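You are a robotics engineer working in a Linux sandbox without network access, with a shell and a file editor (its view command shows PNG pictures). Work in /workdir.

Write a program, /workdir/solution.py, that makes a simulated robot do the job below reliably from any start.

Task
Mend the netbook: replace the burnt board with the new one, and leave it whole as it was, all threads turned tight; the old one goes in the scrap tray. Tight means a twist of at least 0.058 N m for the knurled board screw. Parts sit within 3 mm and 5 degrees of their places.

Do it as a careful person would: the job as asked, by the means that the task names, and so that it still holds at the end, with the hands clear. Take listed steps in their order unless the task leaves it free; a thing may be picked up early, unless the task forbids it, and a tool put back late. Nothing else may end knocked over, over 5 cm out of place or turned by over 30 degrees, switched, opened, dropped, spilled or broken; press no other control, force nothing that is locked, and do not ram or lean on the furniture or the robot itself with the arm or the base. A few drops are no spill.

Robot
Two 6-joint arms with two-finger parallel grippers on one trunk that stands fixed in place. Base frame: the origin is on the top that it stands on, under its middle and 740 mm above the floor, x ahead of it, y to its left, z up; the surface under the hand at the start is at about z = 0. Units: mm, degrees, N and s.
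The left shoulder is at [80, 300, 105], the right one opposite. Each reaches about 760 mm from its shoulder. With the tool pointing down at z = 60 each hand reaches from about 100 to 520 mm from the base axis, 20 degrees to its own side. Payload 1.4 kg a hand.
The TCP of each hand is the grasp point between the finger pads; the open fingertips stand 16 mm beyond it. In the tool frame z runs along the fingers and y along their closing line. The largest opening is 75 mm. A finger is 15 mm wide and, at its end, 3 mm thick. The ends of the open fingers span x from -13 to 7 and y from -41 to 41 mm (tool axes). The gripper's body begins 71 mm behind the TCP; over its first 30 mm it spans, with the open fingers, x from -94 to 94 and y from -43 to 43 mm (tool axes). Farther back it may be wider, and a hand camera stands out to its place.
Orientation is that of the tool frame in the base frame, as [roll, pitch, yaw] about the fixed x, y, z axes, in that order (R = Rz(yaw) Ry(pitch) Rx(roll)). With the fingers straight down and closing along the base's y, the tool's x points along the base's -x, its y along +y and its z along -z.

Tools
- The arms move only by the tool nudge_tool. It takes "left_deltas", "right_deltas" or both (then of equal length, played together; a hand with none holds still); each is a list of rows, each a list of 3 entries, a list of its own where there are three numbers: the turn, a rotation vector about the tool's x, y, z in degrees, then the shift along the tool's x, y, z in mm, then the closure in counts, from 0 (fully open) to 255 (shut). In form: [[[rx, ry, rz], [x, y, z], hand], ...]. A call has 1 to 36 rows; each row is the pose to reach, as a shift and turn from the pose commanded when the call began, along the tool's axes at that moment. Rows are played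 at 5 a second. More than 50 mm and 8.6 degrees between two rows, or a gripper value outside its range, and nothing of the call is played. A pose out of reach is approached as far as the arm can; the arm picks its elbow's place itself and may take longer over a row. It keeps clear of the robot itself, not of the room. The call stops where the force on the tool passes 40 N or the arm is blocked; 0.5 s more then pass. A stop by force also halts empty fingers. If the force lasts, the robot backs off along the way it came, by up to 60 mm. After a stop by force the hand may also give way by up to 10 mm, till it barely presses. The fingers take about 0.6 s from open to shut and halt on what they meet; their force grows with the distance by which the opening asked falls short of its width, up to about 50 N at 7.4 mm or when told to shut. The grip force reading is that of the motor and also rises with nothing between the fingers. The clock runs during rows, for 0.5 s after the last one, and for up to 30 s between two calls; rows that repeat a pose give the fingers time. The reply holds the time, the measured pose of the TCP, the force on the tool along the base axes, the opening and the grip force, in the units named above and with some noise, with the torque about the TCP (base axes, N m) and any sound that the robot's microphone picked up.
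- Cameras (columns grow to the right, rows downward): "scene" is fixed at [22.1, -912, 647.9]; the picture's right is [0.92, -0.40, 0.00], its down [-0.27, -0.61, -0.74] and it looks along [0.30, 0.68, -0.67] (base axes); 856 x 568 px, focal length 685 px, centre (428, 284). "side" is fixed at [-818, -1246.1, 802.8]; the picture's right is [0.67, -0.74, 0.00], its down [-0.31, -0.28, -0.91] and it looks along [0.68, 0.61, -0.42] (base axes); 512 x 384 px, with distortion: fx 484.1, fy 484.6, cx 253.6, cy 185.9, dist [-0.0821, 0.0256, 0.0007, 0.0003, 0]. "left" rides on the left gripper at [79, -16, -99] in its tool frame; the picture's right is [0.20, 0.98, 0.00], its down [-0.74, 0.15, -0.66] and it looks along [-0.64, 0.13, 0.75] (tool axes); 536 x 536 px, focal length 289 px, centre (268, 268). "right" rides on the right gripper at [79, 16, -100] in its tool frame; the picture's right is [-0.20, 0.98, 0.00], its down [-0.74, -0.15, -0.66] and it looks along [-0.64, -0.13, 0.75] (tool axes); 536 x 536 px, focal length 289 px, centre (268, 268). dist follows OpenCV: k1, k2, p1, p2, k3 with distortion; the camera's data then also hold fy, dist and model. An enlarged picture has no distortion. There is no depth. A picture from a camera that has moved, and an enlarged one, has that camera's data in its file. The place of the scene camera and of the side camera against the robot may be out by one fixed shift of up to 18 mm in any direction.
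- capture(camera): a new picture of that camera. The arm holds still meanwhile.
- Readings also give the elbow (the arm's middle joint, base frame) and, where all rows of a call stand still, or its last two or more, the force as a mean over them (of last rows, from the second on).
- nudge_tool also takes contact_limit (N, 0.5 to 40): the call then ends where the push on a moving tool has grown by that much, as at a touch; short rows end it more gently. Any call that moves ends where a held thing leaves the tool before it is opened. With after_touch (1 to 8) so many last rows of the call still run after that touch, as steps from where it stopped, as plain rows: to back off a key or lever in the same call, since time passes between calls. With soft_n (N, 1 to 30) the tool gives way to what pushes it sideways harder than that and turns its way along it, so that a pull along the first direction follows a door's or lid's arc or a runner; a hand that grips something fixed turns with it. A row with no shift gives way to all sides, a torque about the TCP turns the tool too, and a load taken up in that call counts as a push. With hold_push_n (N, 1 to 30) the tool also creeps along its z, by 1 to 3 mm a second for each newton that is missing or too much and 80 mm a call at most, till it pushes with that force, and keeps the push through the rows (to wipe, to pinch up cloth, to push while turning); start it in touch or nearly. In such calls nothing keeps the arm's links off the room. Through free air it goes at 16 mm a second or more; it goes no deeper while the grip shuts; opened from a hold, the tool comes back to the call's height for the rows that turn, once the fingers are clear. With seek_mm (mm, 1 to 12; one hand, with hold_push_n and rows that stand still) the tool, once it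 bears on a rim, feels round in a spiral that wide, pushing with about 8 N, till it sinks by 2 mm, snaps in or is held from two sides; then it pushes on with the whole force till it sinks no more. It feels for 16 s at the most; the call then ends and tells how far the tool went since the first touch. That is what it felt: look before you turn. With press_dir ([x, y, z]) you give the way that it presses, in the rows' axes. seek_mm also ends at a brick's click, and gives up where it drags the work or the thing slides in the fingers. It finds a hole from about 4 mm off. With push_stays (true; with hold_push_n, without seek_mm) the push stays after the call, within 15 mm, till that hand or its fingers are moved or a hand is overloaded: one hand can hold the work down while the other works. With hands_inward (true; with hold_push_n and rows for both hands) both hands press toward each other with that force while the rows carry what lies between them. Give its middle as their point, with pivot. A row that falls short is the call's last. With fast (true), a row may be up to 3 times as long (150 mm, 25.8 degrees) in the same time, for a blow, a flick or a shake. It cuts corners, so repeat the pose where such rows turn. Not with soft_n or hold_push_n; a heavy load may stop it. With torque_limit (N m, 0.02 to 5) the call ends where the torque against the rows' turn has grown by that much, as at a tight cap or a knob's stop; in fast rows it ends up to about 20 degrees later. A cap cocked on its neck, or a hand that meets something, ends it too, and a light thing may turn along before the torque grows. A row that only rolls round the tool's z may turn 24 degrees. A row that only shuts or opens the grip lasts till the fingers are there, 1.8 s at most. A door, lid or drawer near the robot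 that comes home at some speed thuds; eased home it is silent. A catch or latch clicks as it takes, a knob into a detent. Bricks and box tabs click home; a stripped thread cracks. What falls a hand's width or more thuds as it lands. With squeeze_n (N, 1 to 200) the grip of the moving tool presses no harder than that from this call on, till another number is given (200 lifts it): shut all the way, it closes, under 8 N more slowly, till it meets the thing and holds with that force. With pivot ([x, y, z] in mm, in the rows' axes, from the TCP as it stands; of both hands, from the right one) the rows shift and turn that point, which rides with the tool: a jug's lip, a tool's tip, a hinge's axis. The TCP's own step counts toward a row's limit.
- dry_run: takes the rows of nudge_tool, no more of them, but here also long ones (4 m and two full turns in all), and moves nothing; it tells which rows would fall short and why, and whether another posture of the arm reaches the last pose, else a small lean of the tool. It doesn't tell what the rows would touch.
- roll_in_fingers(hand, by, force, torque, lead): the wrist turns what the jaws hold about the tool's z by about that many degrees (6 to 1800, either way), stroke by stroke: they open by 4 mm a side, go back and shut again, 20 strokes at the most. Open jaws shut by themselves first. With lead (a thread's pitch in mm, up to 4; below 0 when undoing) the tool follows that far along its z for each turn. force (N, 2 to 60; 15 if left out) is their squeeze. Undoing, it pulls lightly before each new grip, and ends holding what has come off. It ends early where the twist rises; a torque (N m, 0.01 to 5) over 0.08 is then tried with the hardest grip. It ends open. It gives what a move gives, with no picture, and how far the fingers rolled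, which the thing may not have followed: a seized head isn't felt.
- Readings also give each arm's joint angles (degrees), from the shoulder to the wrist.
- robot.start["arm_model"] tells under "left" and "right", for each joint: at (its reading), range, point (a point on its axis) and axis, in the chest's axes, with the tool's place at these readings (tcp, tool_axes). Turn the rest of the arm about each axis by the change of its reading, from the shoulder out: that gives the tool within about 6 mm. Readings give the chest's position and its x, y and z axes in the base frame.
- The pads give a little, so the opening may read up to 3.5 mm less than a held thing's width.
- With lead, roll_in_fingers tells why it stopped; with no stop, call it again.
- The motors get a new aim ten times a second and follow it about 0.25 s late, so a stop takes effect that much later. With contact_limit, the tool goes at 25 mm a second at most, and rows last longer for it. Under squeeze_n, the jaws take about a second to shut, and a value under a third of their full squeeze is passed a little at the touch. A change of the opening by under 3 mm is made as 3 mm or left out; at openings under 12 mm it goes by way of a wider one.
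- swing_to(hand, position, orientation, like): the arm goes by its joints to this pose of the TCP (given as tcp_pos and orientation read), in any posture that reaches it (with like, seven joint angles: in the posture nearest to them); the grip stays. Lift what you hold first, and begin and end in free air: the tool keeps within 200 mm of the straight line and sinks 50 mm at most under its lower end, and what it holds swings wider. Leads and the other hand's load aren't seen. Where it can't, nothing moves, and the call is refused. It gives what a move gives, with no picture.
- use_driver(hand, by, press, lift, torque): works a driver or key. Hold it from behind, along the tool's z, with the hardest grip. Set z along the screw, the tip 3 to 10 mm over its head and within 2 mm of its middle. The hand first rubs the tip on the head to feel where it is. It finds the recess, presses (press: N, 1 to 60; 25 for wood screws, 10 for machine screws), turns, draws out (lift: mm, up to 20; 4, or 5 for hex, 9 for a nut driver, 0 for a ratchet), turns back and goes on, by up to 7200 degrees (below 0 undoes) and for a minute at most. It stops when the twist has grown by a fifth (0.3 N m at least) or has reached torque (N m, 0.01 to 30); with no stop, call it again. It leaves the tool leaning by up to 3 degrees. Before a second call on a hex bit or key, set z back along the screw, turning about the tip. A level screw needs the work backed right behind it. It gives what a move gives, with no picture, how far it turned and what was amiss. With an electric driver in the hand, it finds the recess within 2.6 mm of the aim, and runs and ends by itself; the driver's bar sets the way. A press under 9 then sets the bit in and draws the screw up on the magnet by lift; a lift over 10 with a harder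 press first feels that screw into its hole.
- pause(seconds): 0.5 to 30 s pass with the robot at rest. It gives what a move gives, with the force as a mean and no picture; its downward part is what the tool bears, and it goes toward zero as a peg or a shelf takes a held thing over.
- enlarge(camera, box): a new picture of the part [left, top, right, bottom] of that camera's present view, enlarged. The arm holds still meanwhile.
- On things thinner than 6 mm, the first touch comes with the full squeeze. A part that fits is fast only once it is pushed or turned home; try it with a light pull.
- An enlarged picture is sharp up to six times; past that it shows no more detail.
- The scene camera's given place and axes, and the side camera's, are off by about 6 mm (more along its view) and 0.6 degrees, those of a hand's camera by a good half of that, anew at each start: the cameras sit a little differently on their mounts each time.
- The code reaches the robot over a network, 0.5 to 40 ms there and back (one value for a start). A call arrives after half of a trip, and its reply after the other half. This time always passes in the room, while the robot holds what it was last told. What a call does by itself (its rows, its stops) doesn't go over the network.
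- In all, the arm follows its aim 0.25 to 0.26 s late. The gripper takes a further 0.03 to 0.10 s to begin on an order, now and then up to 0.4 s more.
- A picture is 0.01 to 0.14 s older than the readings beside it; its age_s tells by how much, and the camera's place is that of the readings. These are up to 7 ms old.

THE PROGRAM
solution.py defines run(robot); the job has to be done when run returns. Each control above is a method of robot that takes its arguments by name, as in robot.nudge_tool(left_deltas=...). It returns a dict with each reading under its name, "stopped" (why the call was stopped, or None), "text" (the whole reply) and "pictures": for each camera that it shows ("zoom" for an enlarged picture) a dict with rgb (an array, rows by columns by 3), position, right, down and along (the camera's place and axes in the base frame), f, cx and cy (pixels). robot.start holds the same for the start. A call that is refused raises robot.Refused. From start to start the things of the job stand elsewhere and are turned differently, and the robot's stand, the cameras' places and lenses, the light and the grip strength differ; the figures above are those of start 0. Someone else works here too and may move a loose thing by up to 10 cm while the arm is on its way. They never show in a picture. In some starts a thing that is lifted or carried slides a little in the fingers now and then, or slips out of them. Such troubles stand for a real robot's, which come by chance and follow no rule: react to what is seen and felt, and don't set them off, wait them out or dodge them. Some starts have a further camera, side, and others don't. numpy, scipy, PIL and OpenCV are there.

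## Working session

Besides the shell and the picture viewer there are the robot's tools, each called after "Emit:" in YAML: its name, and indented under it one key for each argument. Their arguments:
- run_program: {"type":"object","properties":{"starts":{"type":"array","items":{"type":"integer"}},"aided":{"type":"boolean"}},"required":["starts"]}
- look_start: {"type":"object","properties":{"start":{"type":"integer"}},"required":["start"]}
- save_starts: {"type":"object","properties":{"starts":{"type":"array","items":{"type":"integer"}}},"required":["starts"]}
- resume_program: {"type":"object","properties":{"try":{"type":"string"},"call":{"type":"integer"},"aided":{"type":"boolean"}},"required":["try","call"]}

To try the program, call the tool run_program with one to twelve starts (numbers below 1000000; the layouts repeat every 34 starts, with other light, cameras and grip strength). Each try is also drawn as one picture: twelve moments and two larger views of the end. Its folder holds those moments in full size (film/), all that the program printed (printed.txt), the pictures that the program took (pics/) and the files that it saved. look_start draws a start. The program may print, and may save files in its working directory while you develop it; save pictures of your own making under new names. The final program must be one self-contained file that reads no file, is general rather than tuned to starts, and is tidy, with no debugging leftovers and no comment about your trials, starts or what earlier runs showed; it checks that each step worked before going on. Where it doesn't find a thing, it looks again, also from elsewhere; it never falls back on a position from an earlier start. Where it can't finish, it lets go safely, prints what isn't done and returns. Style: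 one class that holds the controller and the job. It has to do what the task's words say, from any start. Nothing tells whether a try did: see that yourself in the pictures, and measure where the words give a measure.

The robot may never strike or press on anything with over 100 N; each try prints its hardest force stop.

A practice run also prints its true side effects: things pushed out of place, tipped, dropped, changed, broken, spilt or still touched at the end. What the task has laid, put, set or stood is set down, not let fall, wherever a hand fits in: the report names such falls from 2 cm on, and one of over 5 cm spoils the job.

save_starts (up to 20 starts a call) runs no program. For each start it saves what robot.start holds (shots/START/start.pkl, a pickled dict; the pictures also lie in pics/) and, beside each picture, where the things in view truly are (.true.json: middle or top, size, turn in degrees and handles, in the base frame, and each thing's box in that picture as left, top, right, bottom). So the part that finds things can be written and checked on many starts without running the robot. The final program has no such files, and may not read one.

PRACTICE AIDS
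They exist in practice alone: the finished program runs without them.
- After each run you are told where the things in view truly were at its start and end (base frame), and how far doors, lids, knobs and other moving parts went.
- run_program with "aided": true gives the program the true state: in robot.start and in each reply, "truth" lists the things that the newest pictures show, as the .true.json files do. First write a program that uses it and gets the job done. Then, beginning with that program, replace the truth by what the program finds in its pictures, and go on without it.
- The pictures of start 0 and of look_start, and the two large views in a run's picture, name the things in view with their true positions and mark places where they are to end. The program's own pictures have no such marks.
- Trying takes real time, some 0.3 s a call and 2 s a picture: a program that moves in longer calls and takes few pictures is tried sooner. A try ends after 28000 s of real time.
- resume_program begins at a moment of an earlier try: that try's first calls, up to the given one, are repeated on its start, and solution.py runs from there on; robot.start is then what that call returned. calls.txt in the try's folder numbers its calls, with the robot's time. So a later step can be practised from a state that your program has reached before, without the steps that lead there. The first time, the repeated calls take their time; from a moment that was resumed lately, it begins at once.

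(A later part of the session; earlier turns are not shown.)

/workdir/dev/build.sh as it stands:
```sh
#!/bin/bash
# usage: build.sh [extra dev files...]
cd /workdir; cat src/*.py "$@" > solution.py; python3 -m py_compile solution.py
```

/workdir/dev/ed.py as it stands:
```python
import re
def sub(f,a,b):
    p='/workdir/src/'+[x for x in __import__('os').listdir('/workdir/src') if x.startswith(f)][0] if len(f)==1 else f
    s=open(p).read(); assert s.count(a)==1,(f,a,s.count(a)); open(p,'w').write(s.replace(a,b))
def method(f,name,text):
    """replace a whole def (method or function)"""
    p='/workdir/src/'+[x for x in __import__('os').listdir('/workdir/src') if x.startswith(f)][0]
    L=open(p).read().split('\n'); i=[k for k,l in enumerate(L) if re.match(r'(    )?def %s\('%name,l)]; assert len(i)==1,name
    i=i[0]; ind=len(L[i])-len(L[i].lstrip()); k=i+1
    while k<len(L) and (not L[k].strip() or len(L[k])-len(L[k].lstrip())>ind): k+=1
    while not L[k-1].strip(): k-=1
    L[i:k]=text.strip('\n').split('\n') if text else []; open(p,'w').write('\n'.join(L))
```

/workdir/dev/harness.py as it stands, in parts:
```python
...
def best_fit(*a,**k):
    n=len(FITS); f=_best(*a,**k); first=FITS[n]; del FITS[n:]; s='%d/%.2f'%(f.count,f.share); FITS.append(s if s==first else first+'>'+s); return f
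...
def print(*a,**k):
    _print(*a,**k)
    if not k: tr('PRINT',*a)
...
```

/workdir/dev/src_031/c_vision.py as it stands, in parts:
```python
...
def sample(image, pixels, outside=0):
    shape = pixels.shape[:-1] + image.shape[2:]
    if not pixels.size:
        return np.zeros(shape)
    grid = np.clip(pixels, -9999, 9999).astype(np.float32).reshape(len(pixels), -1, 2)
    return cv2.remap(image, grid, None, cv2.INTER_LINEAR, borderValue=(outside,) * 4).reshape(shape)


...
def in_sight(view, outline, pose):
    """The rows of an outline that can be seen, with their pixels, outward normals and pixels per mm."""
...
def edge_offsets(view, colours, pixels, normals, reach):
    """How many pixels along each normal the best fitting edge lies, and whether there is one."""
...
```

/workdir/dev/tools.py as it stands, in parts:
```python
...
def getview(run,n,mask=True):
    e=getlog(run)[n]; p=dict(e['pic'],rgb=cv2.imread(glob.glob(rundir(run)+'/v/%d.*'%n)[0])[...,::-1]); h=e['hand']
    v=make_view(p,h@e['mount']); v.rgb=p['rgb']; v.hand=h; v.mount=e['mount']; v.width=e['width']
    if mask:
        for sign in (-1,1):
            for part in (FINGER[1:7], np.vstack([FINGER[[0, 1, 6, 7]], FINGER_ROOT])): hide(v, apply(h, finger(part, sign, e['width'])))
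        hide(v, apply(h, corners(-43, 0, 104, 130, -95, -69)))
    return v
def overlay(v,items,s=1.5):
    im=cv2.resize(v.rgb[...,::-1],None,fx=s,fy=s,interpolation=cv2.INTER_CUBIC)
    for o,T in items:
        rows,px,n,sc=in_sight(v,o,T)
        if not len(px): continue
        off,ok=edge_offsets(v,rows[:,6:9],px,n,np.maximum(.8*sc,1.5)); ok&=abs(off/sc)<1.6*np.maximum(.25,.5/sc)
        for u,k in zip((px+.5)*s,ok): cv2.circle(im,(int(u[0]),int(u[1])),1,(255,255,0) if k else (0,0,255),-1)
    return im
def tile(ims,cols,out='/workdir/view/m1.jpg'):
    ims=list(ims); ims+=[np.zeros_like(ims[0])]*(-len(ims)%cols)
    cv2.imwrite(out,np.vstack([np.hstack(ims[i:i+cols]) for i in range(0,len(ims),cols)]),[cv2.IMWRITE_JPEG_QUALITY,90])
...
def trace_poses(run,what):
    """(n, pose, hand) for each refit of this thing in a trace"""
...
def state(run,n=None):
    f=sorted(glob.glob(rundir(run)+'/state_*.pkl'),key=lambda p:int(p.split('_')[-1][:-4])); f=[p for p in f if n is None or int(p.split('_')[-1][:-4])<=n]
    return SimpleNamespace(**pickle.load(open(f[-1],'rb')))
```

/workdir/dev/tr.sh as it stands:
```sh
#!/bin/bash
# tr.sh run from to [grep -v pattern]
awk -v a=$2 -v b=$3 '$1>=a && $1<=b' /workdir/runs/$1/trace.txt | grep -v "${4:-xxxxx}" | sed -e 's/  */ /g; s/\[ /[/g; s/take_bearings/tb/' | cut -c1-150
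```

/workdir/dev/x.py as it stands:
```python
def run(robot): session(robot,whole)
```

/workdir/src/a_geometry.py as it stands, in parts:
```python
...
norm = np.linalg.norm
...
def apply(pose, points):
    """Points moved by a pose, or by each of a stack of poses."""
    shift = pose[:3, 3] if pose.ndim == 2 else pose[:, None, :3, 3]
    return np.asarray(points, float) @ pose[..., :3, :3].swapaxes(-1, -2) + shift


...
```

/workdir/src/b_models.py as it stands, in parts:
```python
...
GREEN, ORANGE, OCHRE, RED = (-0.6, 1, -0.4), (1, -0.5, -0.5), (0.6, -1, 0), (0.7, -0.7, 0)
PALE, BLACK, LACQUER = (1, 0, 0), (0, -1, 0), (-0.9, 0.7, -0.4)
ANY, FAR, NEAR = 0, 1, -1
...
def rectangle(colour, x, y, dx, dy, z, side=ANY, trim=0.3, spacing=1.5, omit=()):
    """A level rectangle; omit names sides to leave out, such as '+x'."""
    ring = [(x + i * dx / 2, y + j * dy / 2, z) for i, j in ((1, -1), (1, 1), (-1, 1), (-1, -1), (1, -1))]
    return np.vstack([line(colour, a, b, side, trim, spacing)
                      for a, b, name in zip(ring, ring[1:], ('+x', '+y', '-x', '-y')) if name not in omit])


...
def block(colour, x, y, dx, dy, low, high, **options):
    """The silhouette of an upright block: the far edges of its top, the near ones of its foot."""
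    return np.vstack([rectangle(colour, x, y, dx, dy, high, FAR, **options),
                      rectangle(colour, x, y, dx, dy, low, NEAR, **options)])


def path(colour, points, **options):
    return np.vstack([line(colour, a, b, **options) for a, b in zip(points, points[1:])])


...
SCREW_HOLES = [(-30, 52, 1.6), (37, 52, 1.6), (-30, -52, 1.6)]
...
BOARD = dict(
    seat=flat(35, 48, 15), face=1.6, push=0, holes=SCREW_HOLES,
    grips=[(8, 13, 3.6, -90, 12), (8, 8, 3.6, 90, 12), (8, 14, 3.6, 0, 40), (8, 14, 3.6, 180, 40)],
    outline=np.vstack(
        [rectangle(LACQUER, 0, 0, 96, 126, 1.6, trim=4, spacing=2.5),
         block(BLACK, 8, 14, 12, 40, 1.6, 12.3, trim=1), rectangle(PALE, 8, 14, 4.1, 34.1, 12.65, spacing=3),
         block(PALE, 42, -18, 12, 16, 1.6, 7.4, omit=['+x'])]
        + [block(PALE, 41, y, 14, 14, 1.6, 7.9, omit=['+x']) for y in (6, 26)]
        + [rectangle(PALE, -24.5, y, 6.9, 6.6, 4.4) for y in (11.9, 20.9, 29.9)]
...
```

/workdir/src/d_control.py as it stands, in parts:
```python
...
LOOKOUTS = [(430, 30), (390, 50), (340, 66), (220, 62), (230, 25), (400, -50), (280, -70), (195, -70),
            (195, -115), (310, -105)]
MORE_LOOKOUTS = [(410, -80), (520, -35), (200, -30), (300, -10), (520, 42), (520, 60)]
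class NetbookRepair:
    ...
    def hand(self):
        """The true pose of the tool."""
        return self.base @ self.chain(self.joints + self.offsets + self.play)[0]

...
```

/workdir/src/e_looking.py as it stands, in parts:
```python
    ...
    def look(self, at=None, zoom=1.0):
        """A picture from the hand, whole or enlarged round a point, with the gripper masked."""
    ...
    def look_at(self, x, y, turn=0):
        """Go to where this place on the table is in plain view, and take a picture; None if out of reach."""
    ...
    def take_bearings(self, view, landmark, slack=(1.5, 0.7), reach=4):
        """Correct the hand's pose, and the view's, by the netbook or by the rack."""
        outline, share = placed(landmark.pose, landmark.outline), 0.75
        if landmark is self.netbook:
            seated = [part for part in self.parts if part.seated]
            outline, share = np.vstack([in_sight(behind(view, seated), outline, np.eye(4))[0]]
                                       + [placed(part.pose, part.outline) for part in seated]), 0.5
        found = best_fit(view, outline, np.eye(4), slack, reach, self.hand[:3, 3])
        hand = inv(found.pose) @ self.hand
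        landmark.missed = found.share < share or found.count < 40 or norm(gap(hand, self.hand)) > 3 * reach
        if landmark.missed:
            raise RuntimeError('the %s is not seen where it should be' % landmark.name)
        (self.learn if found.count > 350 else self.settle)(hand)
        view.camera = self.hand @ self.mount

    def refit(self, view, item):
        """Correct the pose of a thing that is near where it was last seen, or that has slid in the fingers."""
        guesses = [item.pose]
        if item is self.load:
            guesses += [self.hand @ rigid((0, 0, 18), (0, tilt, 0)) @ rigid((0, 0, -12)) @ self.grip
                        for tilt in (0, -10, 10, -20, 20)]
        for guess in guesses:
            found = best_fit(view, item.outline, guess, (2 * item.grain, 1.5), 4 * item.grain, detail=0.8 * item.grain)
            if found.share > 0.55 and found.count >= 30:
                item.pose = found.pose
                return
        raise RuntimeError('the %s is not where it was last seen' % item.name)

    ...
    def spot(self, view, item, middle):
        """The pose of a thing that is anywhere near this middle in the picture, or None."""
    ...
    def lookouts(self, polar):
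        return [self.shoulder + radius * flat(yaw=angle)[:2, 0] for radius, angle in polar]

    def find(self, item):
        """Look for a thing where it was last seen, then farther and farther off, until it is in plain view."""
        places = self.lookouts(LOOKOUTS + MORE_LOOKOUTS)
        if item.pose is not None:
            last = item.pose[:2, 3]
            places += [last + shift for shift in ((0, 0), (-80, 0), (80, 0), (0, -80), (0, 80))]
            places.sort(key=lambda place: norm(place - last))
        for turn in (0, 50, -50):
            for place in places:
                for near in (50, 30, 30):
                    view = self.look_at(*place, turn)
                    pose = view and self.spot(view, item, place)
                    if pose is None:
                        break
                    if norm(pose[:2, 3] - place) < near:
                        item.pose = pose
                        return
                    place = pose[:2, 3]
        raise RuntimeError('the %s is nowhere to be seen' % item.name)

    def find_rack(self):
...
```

```bash
cd /workdir; dev/tr.sh 033_start6 38 75 | sed 's/ lag \[[^]]*\]//' | head -40; ls runs/033_start6/v | sort -n | awk -F. '$1>40 && $1<75' | tr '\n' ' '; grep -c TRUTH runs/033*/trace.txt; grep -m1 TRUTH runs/033_start1/trace.txt | cut -c1-900
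```

```text
38 ## checkpoint after looking round t 55.8
38 ==== clearing the screw rack
39 travel [15.17 306.16 106.79 20. 48.85] miss [3.4 1.27 0.1 ] F [-5.0, -5.4, -2.0]
40 spot new board True 189/0.42>345/0.76 148/0.33>162/0.36 345/0.76 [35. 328.73 12.37 4.05 -44.11]
41 travel [16.42 307.48 106.79 20. 48.84] miss [0.78 -0.59 -0.61] F [-4.2, -4.4, -1.3]
42 spot new board True 195/0.43>354/0.78 131/0.29>149/0.33 352/0.78 [35.13 328.69 12.56 4.1 -44.23]
43 travel [44.24 327.99 63.6 12.48 45.91] miss [-0.27 0.44 -0.38] F [-6.4, -6.4, -2.4]
44 refit new board 334/0.77 [-0.47 -0.81 -0.48 -0.14 -0.09 -0.07] at [34.66 327.88 12.08 4.24 -44.31]
46 refit new board 302/0.78 [-0.58 0.53 0.62 0.15 0. 0.12] at [34.07 328.41 12.7 4.09 -44.18]
48 refit new board 300/0.76 [-0.08 0.04 0.08 -0. -0.01 0.03] at [34. 328.45 12.78 4.09 -44.16]
48 line_up calls 3 [-0.75 0.16 0.05 0. 0.12 0.02]
50 refit new board 281/0.74 [0. -0.11 -0.29 -0.03 0.05 0.1 ] at [34. 328.35 12.49 4.11 -44.06]
52 refit new board 281/0.74 [-0.9 0.52 -0.09 -0.01 -0.03 -0.01] at [33.09 328.86 12.4 4.13 -44.07]
54 refit new board 296/0.77 [-0.15 0.38 -0.24 -0.08 0.02 0.11] at [32.94 329.25 12.15 4.21 -43.96]
56 refit new board 282/0.74 [-0.29 0.2 0.37 -0.12 -0.05 0.04] at [32.65 329.45 12.52 4.33 -43.93]
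56 line_up calls 7 [0.09 0.32 1.12 -0.1 -0.03 -0.05]
57 hold new board 11.5 34.9
59 refit new board 250/0.72 [-0.15 0.35 -0.1 -0.66 -0.12 -0.23] at [33.39 330.1 25.42 4.87 -44.16]
60 choose_place [-360.27 -297.54 0. 0. 178. ] 25.444452
62 travel [-368.51 -301.75 59.84 15.47 -91.81] miss [1.32 -0. 0.22] F [0.3, 0.6, 0.8]
63 refit FAILED the new board is not where it was last seen ['181/0.52', '181/0.52', '45/0.13>180/0.51', '49/0.13>87/0.24', '37/0.11>54/0.16', '57/0.1
63 PRINT Trouble in clearing the screw rack: the new board is not where it was last seen.
64 choose_place [-360.27 -297.54 0. 0. 178. ] 25.444452
65 travel [-368.51 -301.75 59.84 15.47 -91.81] miss [1.21 0.4 0.12] F [-0.3, 0.8, 0.8]
66 refit FAILED the new board is not where it was last seen ['180/0.51', '182/0.52', '44/0.12>179/0.51', '52/0.14>84/0.23', '34/0.10>55/0.16', '58/0.1
66 PRINT Trouble in clearing the screw rack: the new board is not where it was last seen.
67 choose_place [-360.27 -297.54 0. 0. 178. ] 25.444452
68 travel [-368.51 -301.75 59.84 15.47 -91.81] miss [0.8 0.11 -0.47] F [-1.5, -0.8, 0.9]
69 refit FAILED the new board is not where it was last seen ['181/0.52', '179/0.51', '42/0.12>182/0.52', '45/0.12>77/0.21', '35/0.10>59/0.17', '56/0.1
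69 PRINT Trouble in clearing the screw rack: the new board is not where it was last seen.
70 choose_place [-360.27 -297.54 0. 0. 178. ] 25.444452
71 travel [-368.51 -301.75 59.84 15.47 -91.81] miss [-0.2 -0.88 0.12] F [-2.3, -3.3, -0.6]
72 refit FAILED the new board is not where it was last seen ['182/0.52', '185/0.53', '48/0.14>183/0.52', '45/0.12>86/0.24', '35/0.10>52/0.15', '61/0.1
72 PRINT Trouble in clearing the screw rack: the new board is not where it was last seen.
73 choose_place [-360.27 -297.54 0. 0. 178. ] 25.444452
74 travel [-368.51 -301.75 59.84 15.47 -91.81] miss [-0.31 0.02 0.52] F [0.1, -2.4, 1.8]
75 refit FAILED the new board is not where it was last seen ['182/0.52', '181/0.52', '40/0.11>182/0.52', '46/0.13>84/0.24', '35/0.10>56/0.17', '59/0.1
75 PRINT Trouble in clearing the screw rack: the new board is not where it was last seen.
42.jpg 44.jpg 46.jpg 48.jpg 50.jpg 52.jpg 54.jpg 56.jpg 59.jpg 63.jpg 66.jpg 69.jpg 72.jpg runs/033_start1/trace.txt:9
runs/033_start2/trace.txt:9
runs/033_start3/trace.txt:9
runs/033_start4/trace.txt:9
runs/033_start5/trace.txt:9
runs/033_start6/trace.txt:9
runs/033_start8/trace.txt:9
runs/033_start9/trace.txt:9
349 TRUTH [{'name': 'knurled board screw', 'centre': [373.0, -101.0, 5.0], 'size': [10.0, 10.0, 18.0], 'yaw': 78.0, 'tilt': 90, 'foot_top_z': [-2.0, 12.0]}, {'name': 'knurled board screw', 'centre': [244.0, -101.0, 5.0], 'size': [10.0, 10.0, 18.0], 'yaw': -29.0, 'tilt': 90, 'foot_top_z': [-2.0, 12.0]}, {'name': 'knurled board screw', 'centre': [283.0, -164.0, 21.0], 'size': [10.0, 10.0, 18.0], 'yaw': -35.0, 'tilt': 90, 'foot_top_z': [15.0, 28.0]}]
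```

```bash
cd /workdir; cat > /tmp/a.py <<'E'
exec(open('/workdir/dev/tools.py').read())
s=state('033_start6',80)
ims=[]
for n in (59,63):
    v=getview('033_start6',n); f=best_fit(v,BOARD['outline'],v.hand@s.grip,(2,1.5),4); print(f.count,f.share)
    ims+=[cv2.resize(v.rgb[...,::-1],None,fx=1.8,fy=1.8)[150:620],overlay(v,[(BOARD['outline'],f.pose)],1.8)[150:620]]
tile(ims,2)
E
python3 /tmp/a.py; cat dev/margins.py; python3 dev/margins.py 032
```

```text
254 0.7257142857142858
182 0.5214899713467048
import re,glob,sys,pickle,numpy as np
np.set_printoptions(precision=1,suppress=True,linewidth=200)
for d in sorted(glob.glob('/workdir/runs/%s_*'%sys.argv[1])):
    L=open(d+'/trace.txt').read().split('\n'); step=''; touches={}; p=False; lu=[]; parks=[]
    for l in L:
        if '====' in l: step=l.split('==== ')[1]
        if ' press ' in l: p=True
        elif 'see_head' in l and p and 'at [' in l:
            z=float(l.split('at [')[1].split(']')[0].split()[2]); touches.setdefault(step,[]).append(z); p=False
        elif 'travel' in l: p=False
        m=re.search(r'line_up calls (\d+)',l)
        if m: lu.append((int(m[1])+1)//2)
        m=re.search(r'choose_place \[(.*)\] (\S+)',l)
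        if m: parks.append((np.array(m[1].split(),float),float(m[2])))
    st=pickle.load(open(sorted(glob.glob(d+'/state_*'))[0],'rb')); sh=(st['base']@np.r_[st['anchors'][0],1])[:2]
    log=pickle.load(open(d+'/log.pkl','rb')); F=[(np.linalg.norm(e['reply']['right_contact_force']),e['n']) for e in log if 'right_contact_force' in e['reply']]
    print(d[-3:],' '.join(k[1]+k.split()[-2][0]+':'+','.join('%.1f'%(z-v[0]) for z in v[1:]) for k,v in touches.items()),'| lu',sorted(lu)[-3:],'| park',[(int(np.linalg.norm(p[:2]-sh)),int(np.degrees(np.arctan2(*(p[:2]-sh)[::-1]))),int(r)) for p,r in parks],'F %.0f@%d'%max(F))
246 tf:-6.1 ts:-5.9 tt:-6.1 ef:-3.1 es:-3.0 et:-0.1,-3.1 | lu [4, 4, 5] | park [(289, -83, 21), (315, -104, 23), (297, -128, 22)] F 21@974
290 tf:-6.0 ts:-5.6 tt:-6.1 ef:-3.2 es:-2.9 et:-3.0 | lu [6, 6, 8] | park [(297, -105, 22), (306, -72, 22), (280, 55, 22)] F 18@922
305 tf:-0.0,-6.1 ts:-5.9 tt:-6.0 ef:-2.9 es:0.0,-2.9 et:0.0,-2.9 | lu [8, 8, 9] | park [(289, -103, 25), (307, -69, 23), (279, 56, 21)] F 16@812
306 tf:-6.0 ts:-5.8 tt:-6.0 ef:-3.1 es:0.1,-2.9 et:0.0,-3.0 | lu [5, 5, 6] | park [(306, -75, 22), (307, -111, 22)] F 22@1006
307 tf:-6.0 ts:-5.8 tt:-6.0 ef:-3.0 es:-3.0 et:-2.9 | lu [5, 6, 6] | park [(280, -89, 24), (279, -119, 23), (279, 67, 22)] F 19@920
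308 tf:-5.9 ts:-6.6 tt:0.0,-6.0 ef:-2.2 es:-2.8 et:0.0,-3.0 | lu [5, 6, 9] | park [(332, -61, 22), (333, 35, 22)] F 19@969
309 tf:-6.0 ts:-6.0 tt:-6.0 ef:-3.0 es:-3.0 et:-2.8 | lu [4, 6, 7] | park [(279, -61, 24), (315, -85, 22), (316, -107, 23)] F 17@935
310 tf:-5.9 ts:-6.0 tt:-6.1 ef:-3.0 es:-2.9 et:-3.0 | lu [5, 5, 7] | park [(298, -83, 22), (324, -113, 25)] F 19@954
311 tf:-6.0 ts:-6.0 tt:-6.0 ef:-2.8 es:-3.0 et:-3.0 | lu [5, 5, 7] | park [(333, -107, 22), (334, -65, 22), (297, -84, 21)] F 17@966
312 tf:-5.8 ts:-5.0 tt:-6.0 ef:-3.1 es:-2.9 et:-3.0 | lu [6, 7, 7] | park [(279, -107, 25), (332, -47, 24), (332, -63, 23)] F 19@962
313  | lu [] | park [] F 13@99
314 tf:-0.1,-6.1 ts:-6.1 tt:-6.1 ef:-2.9 es:-2.9 et:-3.0 | lu [5, 5, 6] | park [(325, -85, 22), (288, -133, 23), (306, -104, 22)] F 16@173
```

View /workdir/view/m1.jpg

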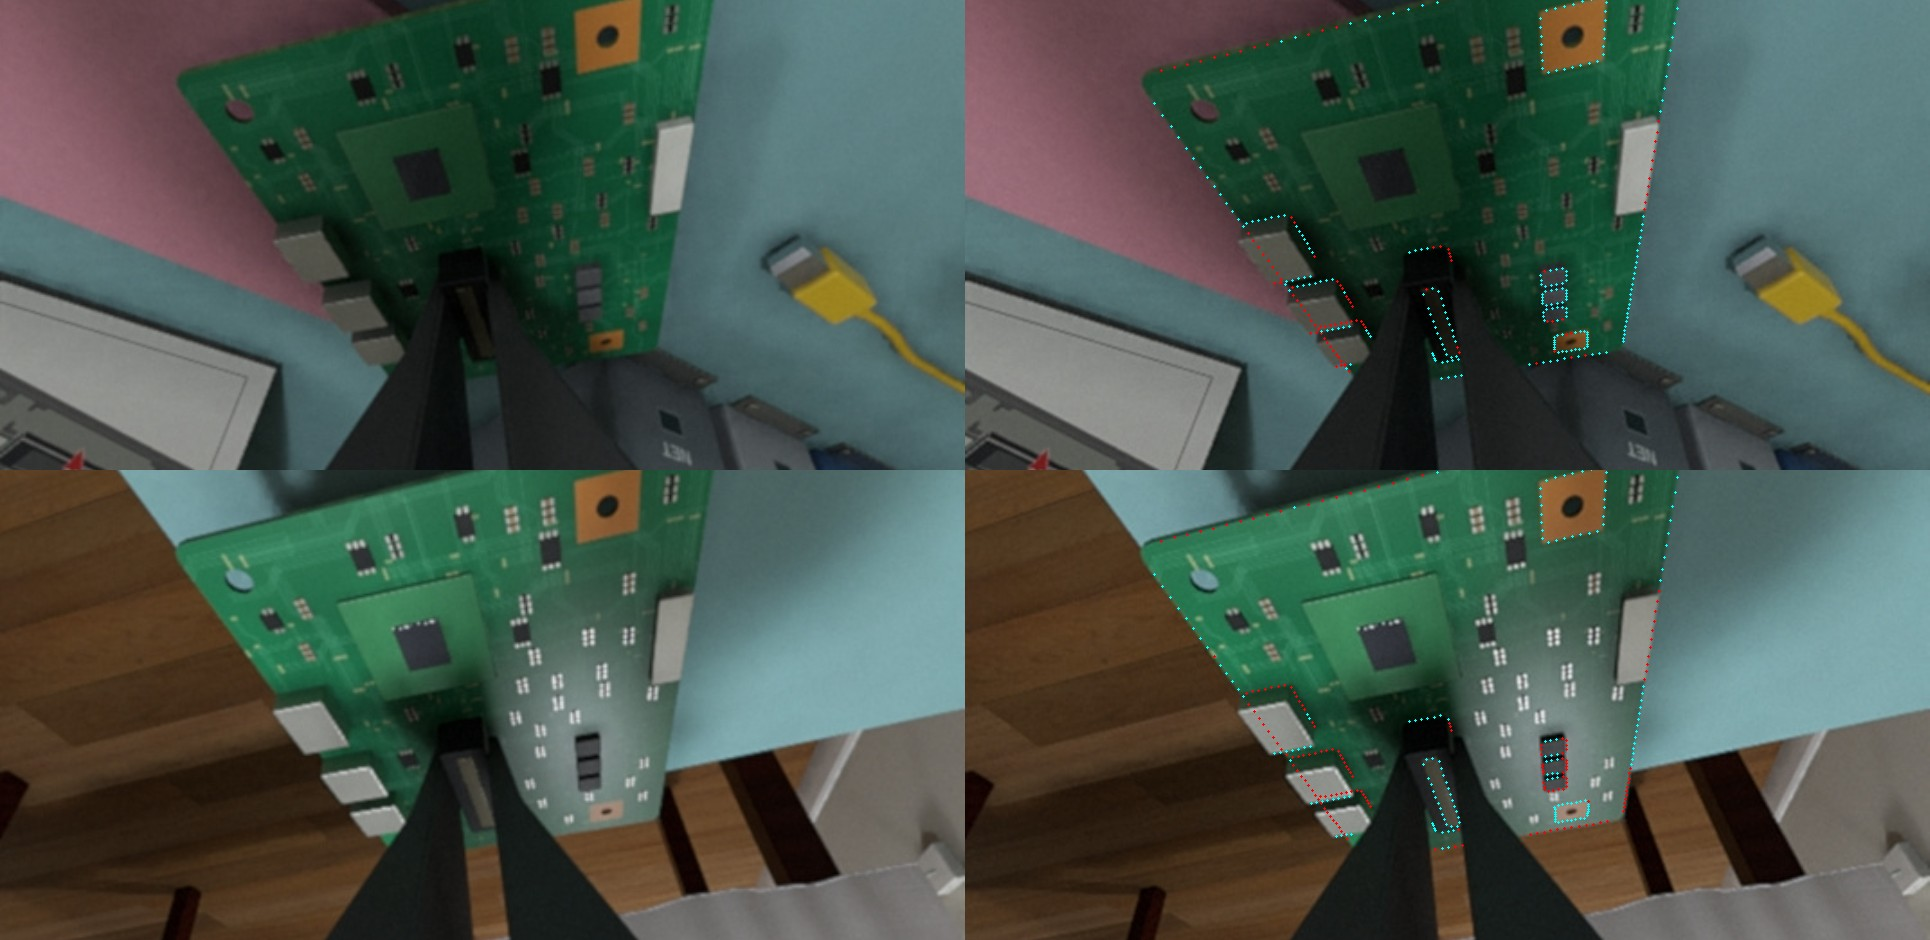

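```bash
cd /workdir; cat > dev/shares.py <<'E'
import re,glob,sys,numpy as np,collections
np.set_printoptions(precision=2,suppress=True,linewidth=200)
D=collections.defaultdict(list)
for pat in sys.argv[1:]:
  for f in sorted(glob.glob('/workdir/runs/%s*/trace.txt'%pat)):
    M=collections.defaultdict(lambda:(9,0,0))
    for l in open(f):
        m=re.match(r'(\d+) +refit ([a-z ]+?) (?:\S+ )*?(?:\S+>)?(\d+)/([\d.]+) \[',l) 
        k=m and 'refit '+m[2]
        if not m:
            m=re.match(r'(\d+) +(take_bearings) (?:\S+>)?(\d+)/([\d.]+) \[.* at \[(.*)\]',l)
            k=m and ('tb rack' if float(m[5].split()[1])>160 else 'tb netbook')
        if m and 'FAILED' not in l: M[k]=min(M[k],(float(m[4]),int(m[3]),f[14:17]+'_'+f.split('start')[1].split('/')[0]+':'+m[1]))
        m=re.match(r'(\d+) +spot ([a-z ]+) True (.*) \[',l)
        if m:
            c,s=max((int(a),float(b)) for a,b in re.findall(r'(\d+)/([\d.]+)',m[3]))
            if s>.6: M['spot '+m[2]]=min(M['spot '+m[2]],(s,c,f[14:17]+'_'+f.split('start')[1].split('/')[0]+':'+m[1]))
        m=re.match(r'(\d+) +(see_head|calibrate_camera) (\d.*?) \[',l)
        if m:
            c,s=max((int(a),float(b)) for a,b in re.findall(r'(\d+)/([\d.]+)',m[3])); M[m[2]]=min(M[m[2]],(s,c,f[14:17]+'_'+f.split('start')[1].split('/')[0]+':'+m[1]))
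    for k,v in M.items(): D[k].append(v)
for k,v in sorted(D.items()):
    v.sort(); print(k,'median of run minima %.2f'%v[len(v)//2][0],*['%.2f/%d@%s'%x for x in v[:4]])
E
python3 dev/shares.py 026 028 029 030 031 032 033; grep -h "refit FAILED" runs/02[6-9]*/trace.txt runs/03[0-2]*/trace.txt | cut -c1-120 | sed 's/is not where.*seen//' | tr -s ' ' | tr '\n' ';'
```

```text
calibrate_camera median of run minima 0.96 0.72/121@029_221:2 0.81/135@028_229:2 0.83/141@026_183:2 0.85/144@029_214:2
refit battery median of run minima 0.99 0.62/106@029_210:982 0.81/139@030_246:86 0.86/148@026_186:895 0.87/149@032_310:60
refit burnt median of run minima 0.70 0.63/216@030_247:448 0.64/221@030_243:455 0.64/225@030_258:488 0.65/225@026_183:449
refit cooler median of run minima 0.86 0.76/224@028_204:69 0.79/234@030_260:107 0.81/237@026_197:125 0.82/237@032_310:80
refit new median of run minima 0.67 0.55/189@031_287:542 0.58/194@033_5:56 0.59/199@030_243:484 0.59/199@032_311:54
refit scrap median of run minima 0.88 0.87/127@026_184:426 0.87/129@029_237:496 0.87/131@028_236:444 0.87/131@032_310:435
see_head median of run minima 1.00 0.95/53@031_287:837 1.00/56@026_171:132 1.00/56@026_174:102 1.00/56@026_179:100
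spot battery median of run minima 0.99 0.61/105@031_290:937 0.63/88@026_197:84 0.94/162@026_190:100 0.95/164@026_186:852
spot cooler median of run minima 0.92 0.76/230@030_260:935 0.81/273@032_310:874 0.82/183@029_237:963 0.88/255@030_256:893
spot new board median of run minima 0.79 0.66/172@032_313:507 0.67/300@026_190:498 0.68/308@031_290:477 0.71/319@031_246:485
spot scrap tray median of run minima 0.85 0.64/75@031_246:28 0.65/72@029_214:26 0.66/64@032_312:447 0.66/130@033_5:28
spot screw rack median of run minima 0.93 0.61/131@026_190:18 0.63/132@026_171:18 0.66/139@029_205:18 0.67/145@030_251:18
tb netbook median of run minima 0.62 0.52/221@032_311:681 0.53/242@030_260:727 0.54/431@030_258:118 0.55/137@028_204:471
tb rack median of run minima 0.95 0.65/130@033_1:352 0.68/774@033_3:332 0.71/134@033_5:350 0.73/100@033_8:363
960 refit FAILED the cooler ['1/0.00>18/0.05'];941 refit FAILED the battery ['6/0.03>14/0.08'];948 refit FAILED the battery ['6/0.03>28/0.18'];953 refit FAILED the battery ['9/0.06>18/0.11'];958 refit FAILED the battery ['55/0.32>62/0.37'];963 refit FAILED the battery ['5/0.05>7/0.05'];117 refit FAILED the new board ['101/0.28'];120 refit FAILED the new board ['112/0.31'];123 refit FAILED the new board ['112/0.31'];126 refit FAILED the new board ['89/0.25>102/0.27'];129 refit FAILED the new board ['84/0.24>96/0.27'];44 refit FAILED the new board ['9/0.02>26/0.06'];
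```

```bash
cd /workdir; cat > dev/boardfeat.py <<'E'
exec(open('/workdir/dev/tools.py').read())
import os,random
random.seed(1)
G={'edge':rectangle(LACQUER, 0, 0, 96, 126, 1.6, trim=4, spacing=2.5),'edgeFAR':rectangle(LACQUER, 0, 0, 96, 126, 1.6,FAR, trim=4, spacing=2.5),'edgeNEAR':rectangle(LACQUER, 0, 0, 96, 126, 1.6,NEAR, trim=4, spacing=2.5),'edgeNEAR0':rectangle(LACQUER, 0, 0, 96, 126, 0,NEAR, trim=4, spacing=2.5),
'socket':block(BLACK, 8, 14, 12, 40, 1.6, 12.3, trim=1),'slot':rectangle(PALE, 8, 14, 4.1, 34.1, 12.65, spacing=3),
'conFARtop':np.vstack([rectangle(PALE,42,-18,12,16,7.4,FAR,omit=['+x'])]+[rectangle(PALE,41,y,14,14,7.9,FAR,omit=['+x']) for y in (6,26)]),
'conNEARtop':np.vstack([rectangle(PALE,42,-18,12,16,7.4,NEAR,omit=['+x'])]+[rectangle(PALE,41,y,14,14,7.9,NEAR,omit=['+x']) for y in (6,26)]),
'conNEARfoot':np.vstack([rectangle(PALE,42,-18,12,16,1.6,NEAR,omit=['+x'])]+[rectangle(PALE,41,y,14,14,1.6,NEAR,omit=['+x']) for y in (6,26)]),
'chips':np.vstack([rectangle(PALE, -24.5, y, 6.9, 6.6, 4.4) for y in (11.9, 20.9, 29.9)]),
'chipsG':np.vstack([rectangle(RED, -24.5, y, 6.9, 6.6, 4.4) for y in (11.9, 20.9, 29.9)]),
'pads':np.vstack([rectangle(ORANGE, x, y, 11.2, 11.2, 1.7) for x, y, _ in SCREW_HOLES])}
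R={k:[] for k in G}
for d in sorted(glob.glob('/workdir/runs/03[0-2]*')):
    run=os.path.basename(d); P=[p for p in trace_poses(run,'new board') if p[2]]
    for n,p,_ in random.sample(P,min(4,len(P))):
        v=getview(run,n); f=best_fit(v,BOARD['outline'],p,(4,4),6)
        if f.share<.5: continue
        for k,o in G.items():
            rows,px,nn,sc=in_sight(v,o,f.pose)
            if len(px)<3: continue
            off,ok=edge_offsets(v,rows[:,6:9],px,nn,np.maximum(.8*sc,1.5)); ok&=abs(off/sc)<1.6*np.maximum(.25,.5/sc)
            R[k].append((ok.mean(),len(px),np.mean((off/sc)[ok]) if ok.any() else 0))
for k,r in R.items(): r=np.array(r); print(k,len(r),np.percentile(r[:,0],[10,50,90]),r[:,1].mean().round(),'bias %.2f'%r[:,2].mean())
E
python3 dev/boardfeat.py
```

```text
edge 116 [0.44 0.68 0.78] 132.0 bias -0.03
edgeFAR 116 [0.43 0.61 0.74] 97.0 bias -0.04
edgeNEAR 116 [0.31 0.86 1.  ] 36.0 bias 0.01
edgeNEAR0 116 [0.06 0.37 1.  ] 36.0 bias -0.08
socket 116 [0.44 0.62 0.92] 44.0 bias -0.18
slot 116 [0.88 1.   1.  ] 26.0 bias 0.01
conFARtop 116 [0.87 1.   1.  ] 21.0 bias 0.04
conNEARtop 116 [0.67 0.97 1.  ] 44.0 bias 0.14
conNEARfoot 116 [0.32 0.65 0.93] 45.0 bias -0.10
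chips 116 [0.85 0.98 1.  ] 44.0 bias -0.00
chipsG 116 [0.34 0.41 0.53] 44.0 bias 0.05
pads 116 [0.96 1.   1.  ] 60.0 bias 0.05
```

```bash
cd /workdir; cat > /tmp/e.py <<'E'
exec(open('/workdir/dev/ed.py').read())
sub('b',"block(PALE, 42, -18, 12, 16, 1.6, 7.4, omit=['+x'])]","rectangle(PALE, 42, -18, 12.2, 16.2, 7.4, omit=['+x'])]")
sub('b',"[block(PALE, 41, y, 14, 14, 1.6, 7.9, omit=['+x']) for y in (6, 26)]","[rectangle(PALE, 41, y, 14.2, 14.2, 7.9, omit=['+x']) for y in (6, 26)]")
sub('e',"if found.share > 0.55 and found.count >= 30:","if found.share > 0.75 * item.match and found.count >= 30:")
sub('e',"for part in seated]), 0.5","for part in seated]), 0.4")
method('e','find','''    def find(self, item):
        """Look for a thing where it was last seen, then farther and farther off, until it is in plain view."""
        places = self.lookouts(LOOKOUTS + MORE_LOOKOUTS)
        if item.pose is not None:
            places += [item.pose[:2, 3] + shift for shift in ((0, 0), (-80, 0), (80, 0), (0, -80), (0, 80))]
        looks = list(product((0, 50, -50), places))
        if item.pose is not None:
            looks.sort(key=lambda look: 2 * abs(look[0]) + norm(look[1] - item.pose[:2, 3]))
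        for turn, place in looks:
            for near in (50, 30, 30):
                view = self.look_at(*place, turn)
                pose = view and self.spot(view, item, place)
                if pose is None:
                    break
                if norm(pose[:2, 3] - place) < near:
                    item.pose = pose
                    return
                place = pose[:2, 3]
        raise RuntimeError('the %s is nowhere to be seen' % item.name)
''')
E
python3 /tmp/e.py; cat > dev/lying.py <<'E'
exec(open('/workdir/dev/tools.py').read())
import os,ast
def cases():
    out=[]
    for d in sorted(glob.glob('/workdir/runs/033_*')):
        run=os.path.basename(d); s=state(run)
        for l in open(d+'/trace.txt'):
            if ' TRUTH ' in l:
                n=int(l.split()[0]); T=ast.literal_eval(l.split('TRUTH ')[1]); out.append((run,n,[(apply(s.base,t['centre']),t['yaw'],t['tilt']) for t in T]))
    return out
E
cat > /tmp/a.py <<'E'
exec(open('/workdir/dev/lying.py').read())
C=cases(); print(len(C))
ims=[]
for run,n,T in C[::3]:
    im=cv2.imread('/workdir/runs/%s/v/%d.jpg'%(run,n+1)); ims.append(cv2.resize(im,(300,300),interpolation=cv2.INTER_AREA))
print(im.shape)
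tile(ims,6)
E
python3 /tmp/a.py
```

```text
72
(536, 536, 3)
```

View /workdir/view/m1.jpg

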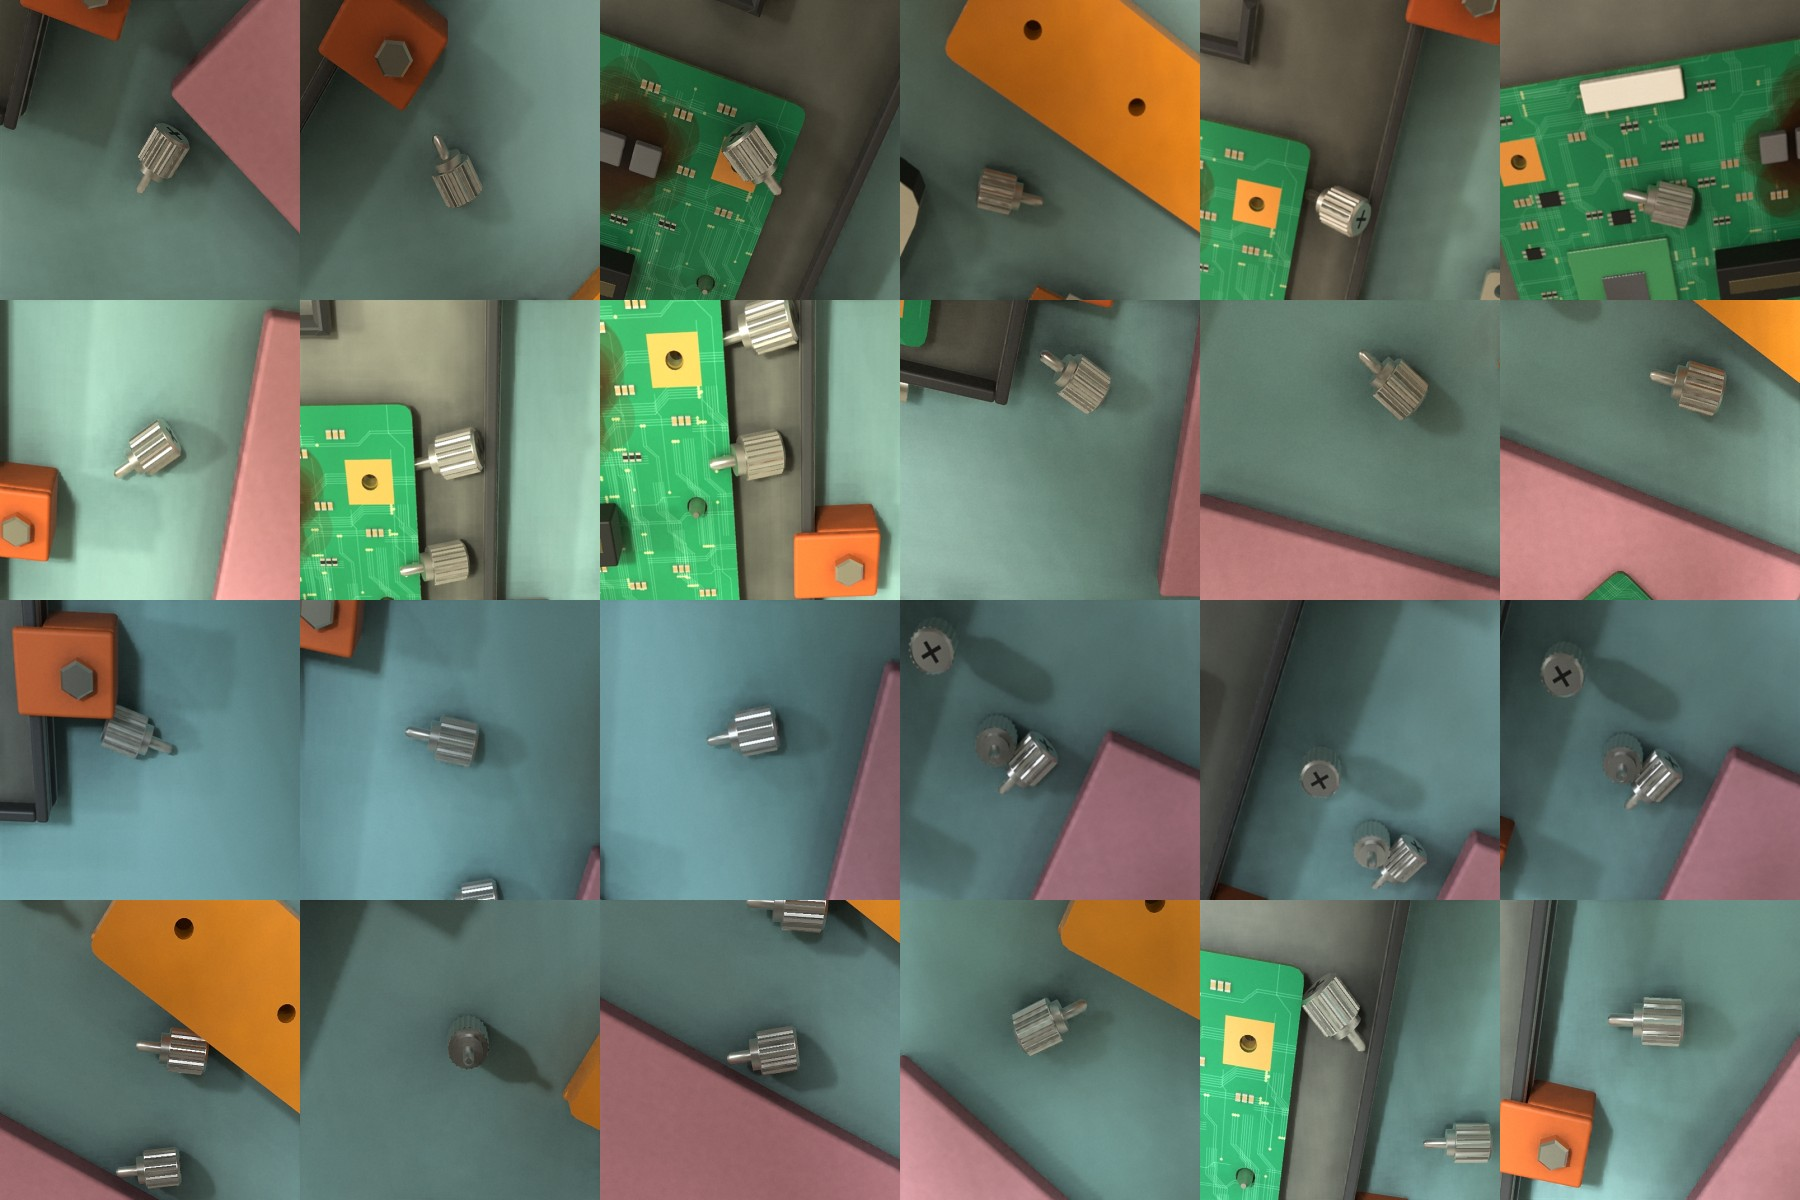

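```bash
cd /workdir; dev/build.sh dev/harness.py dev/x.py
```

```text
(no output)
```

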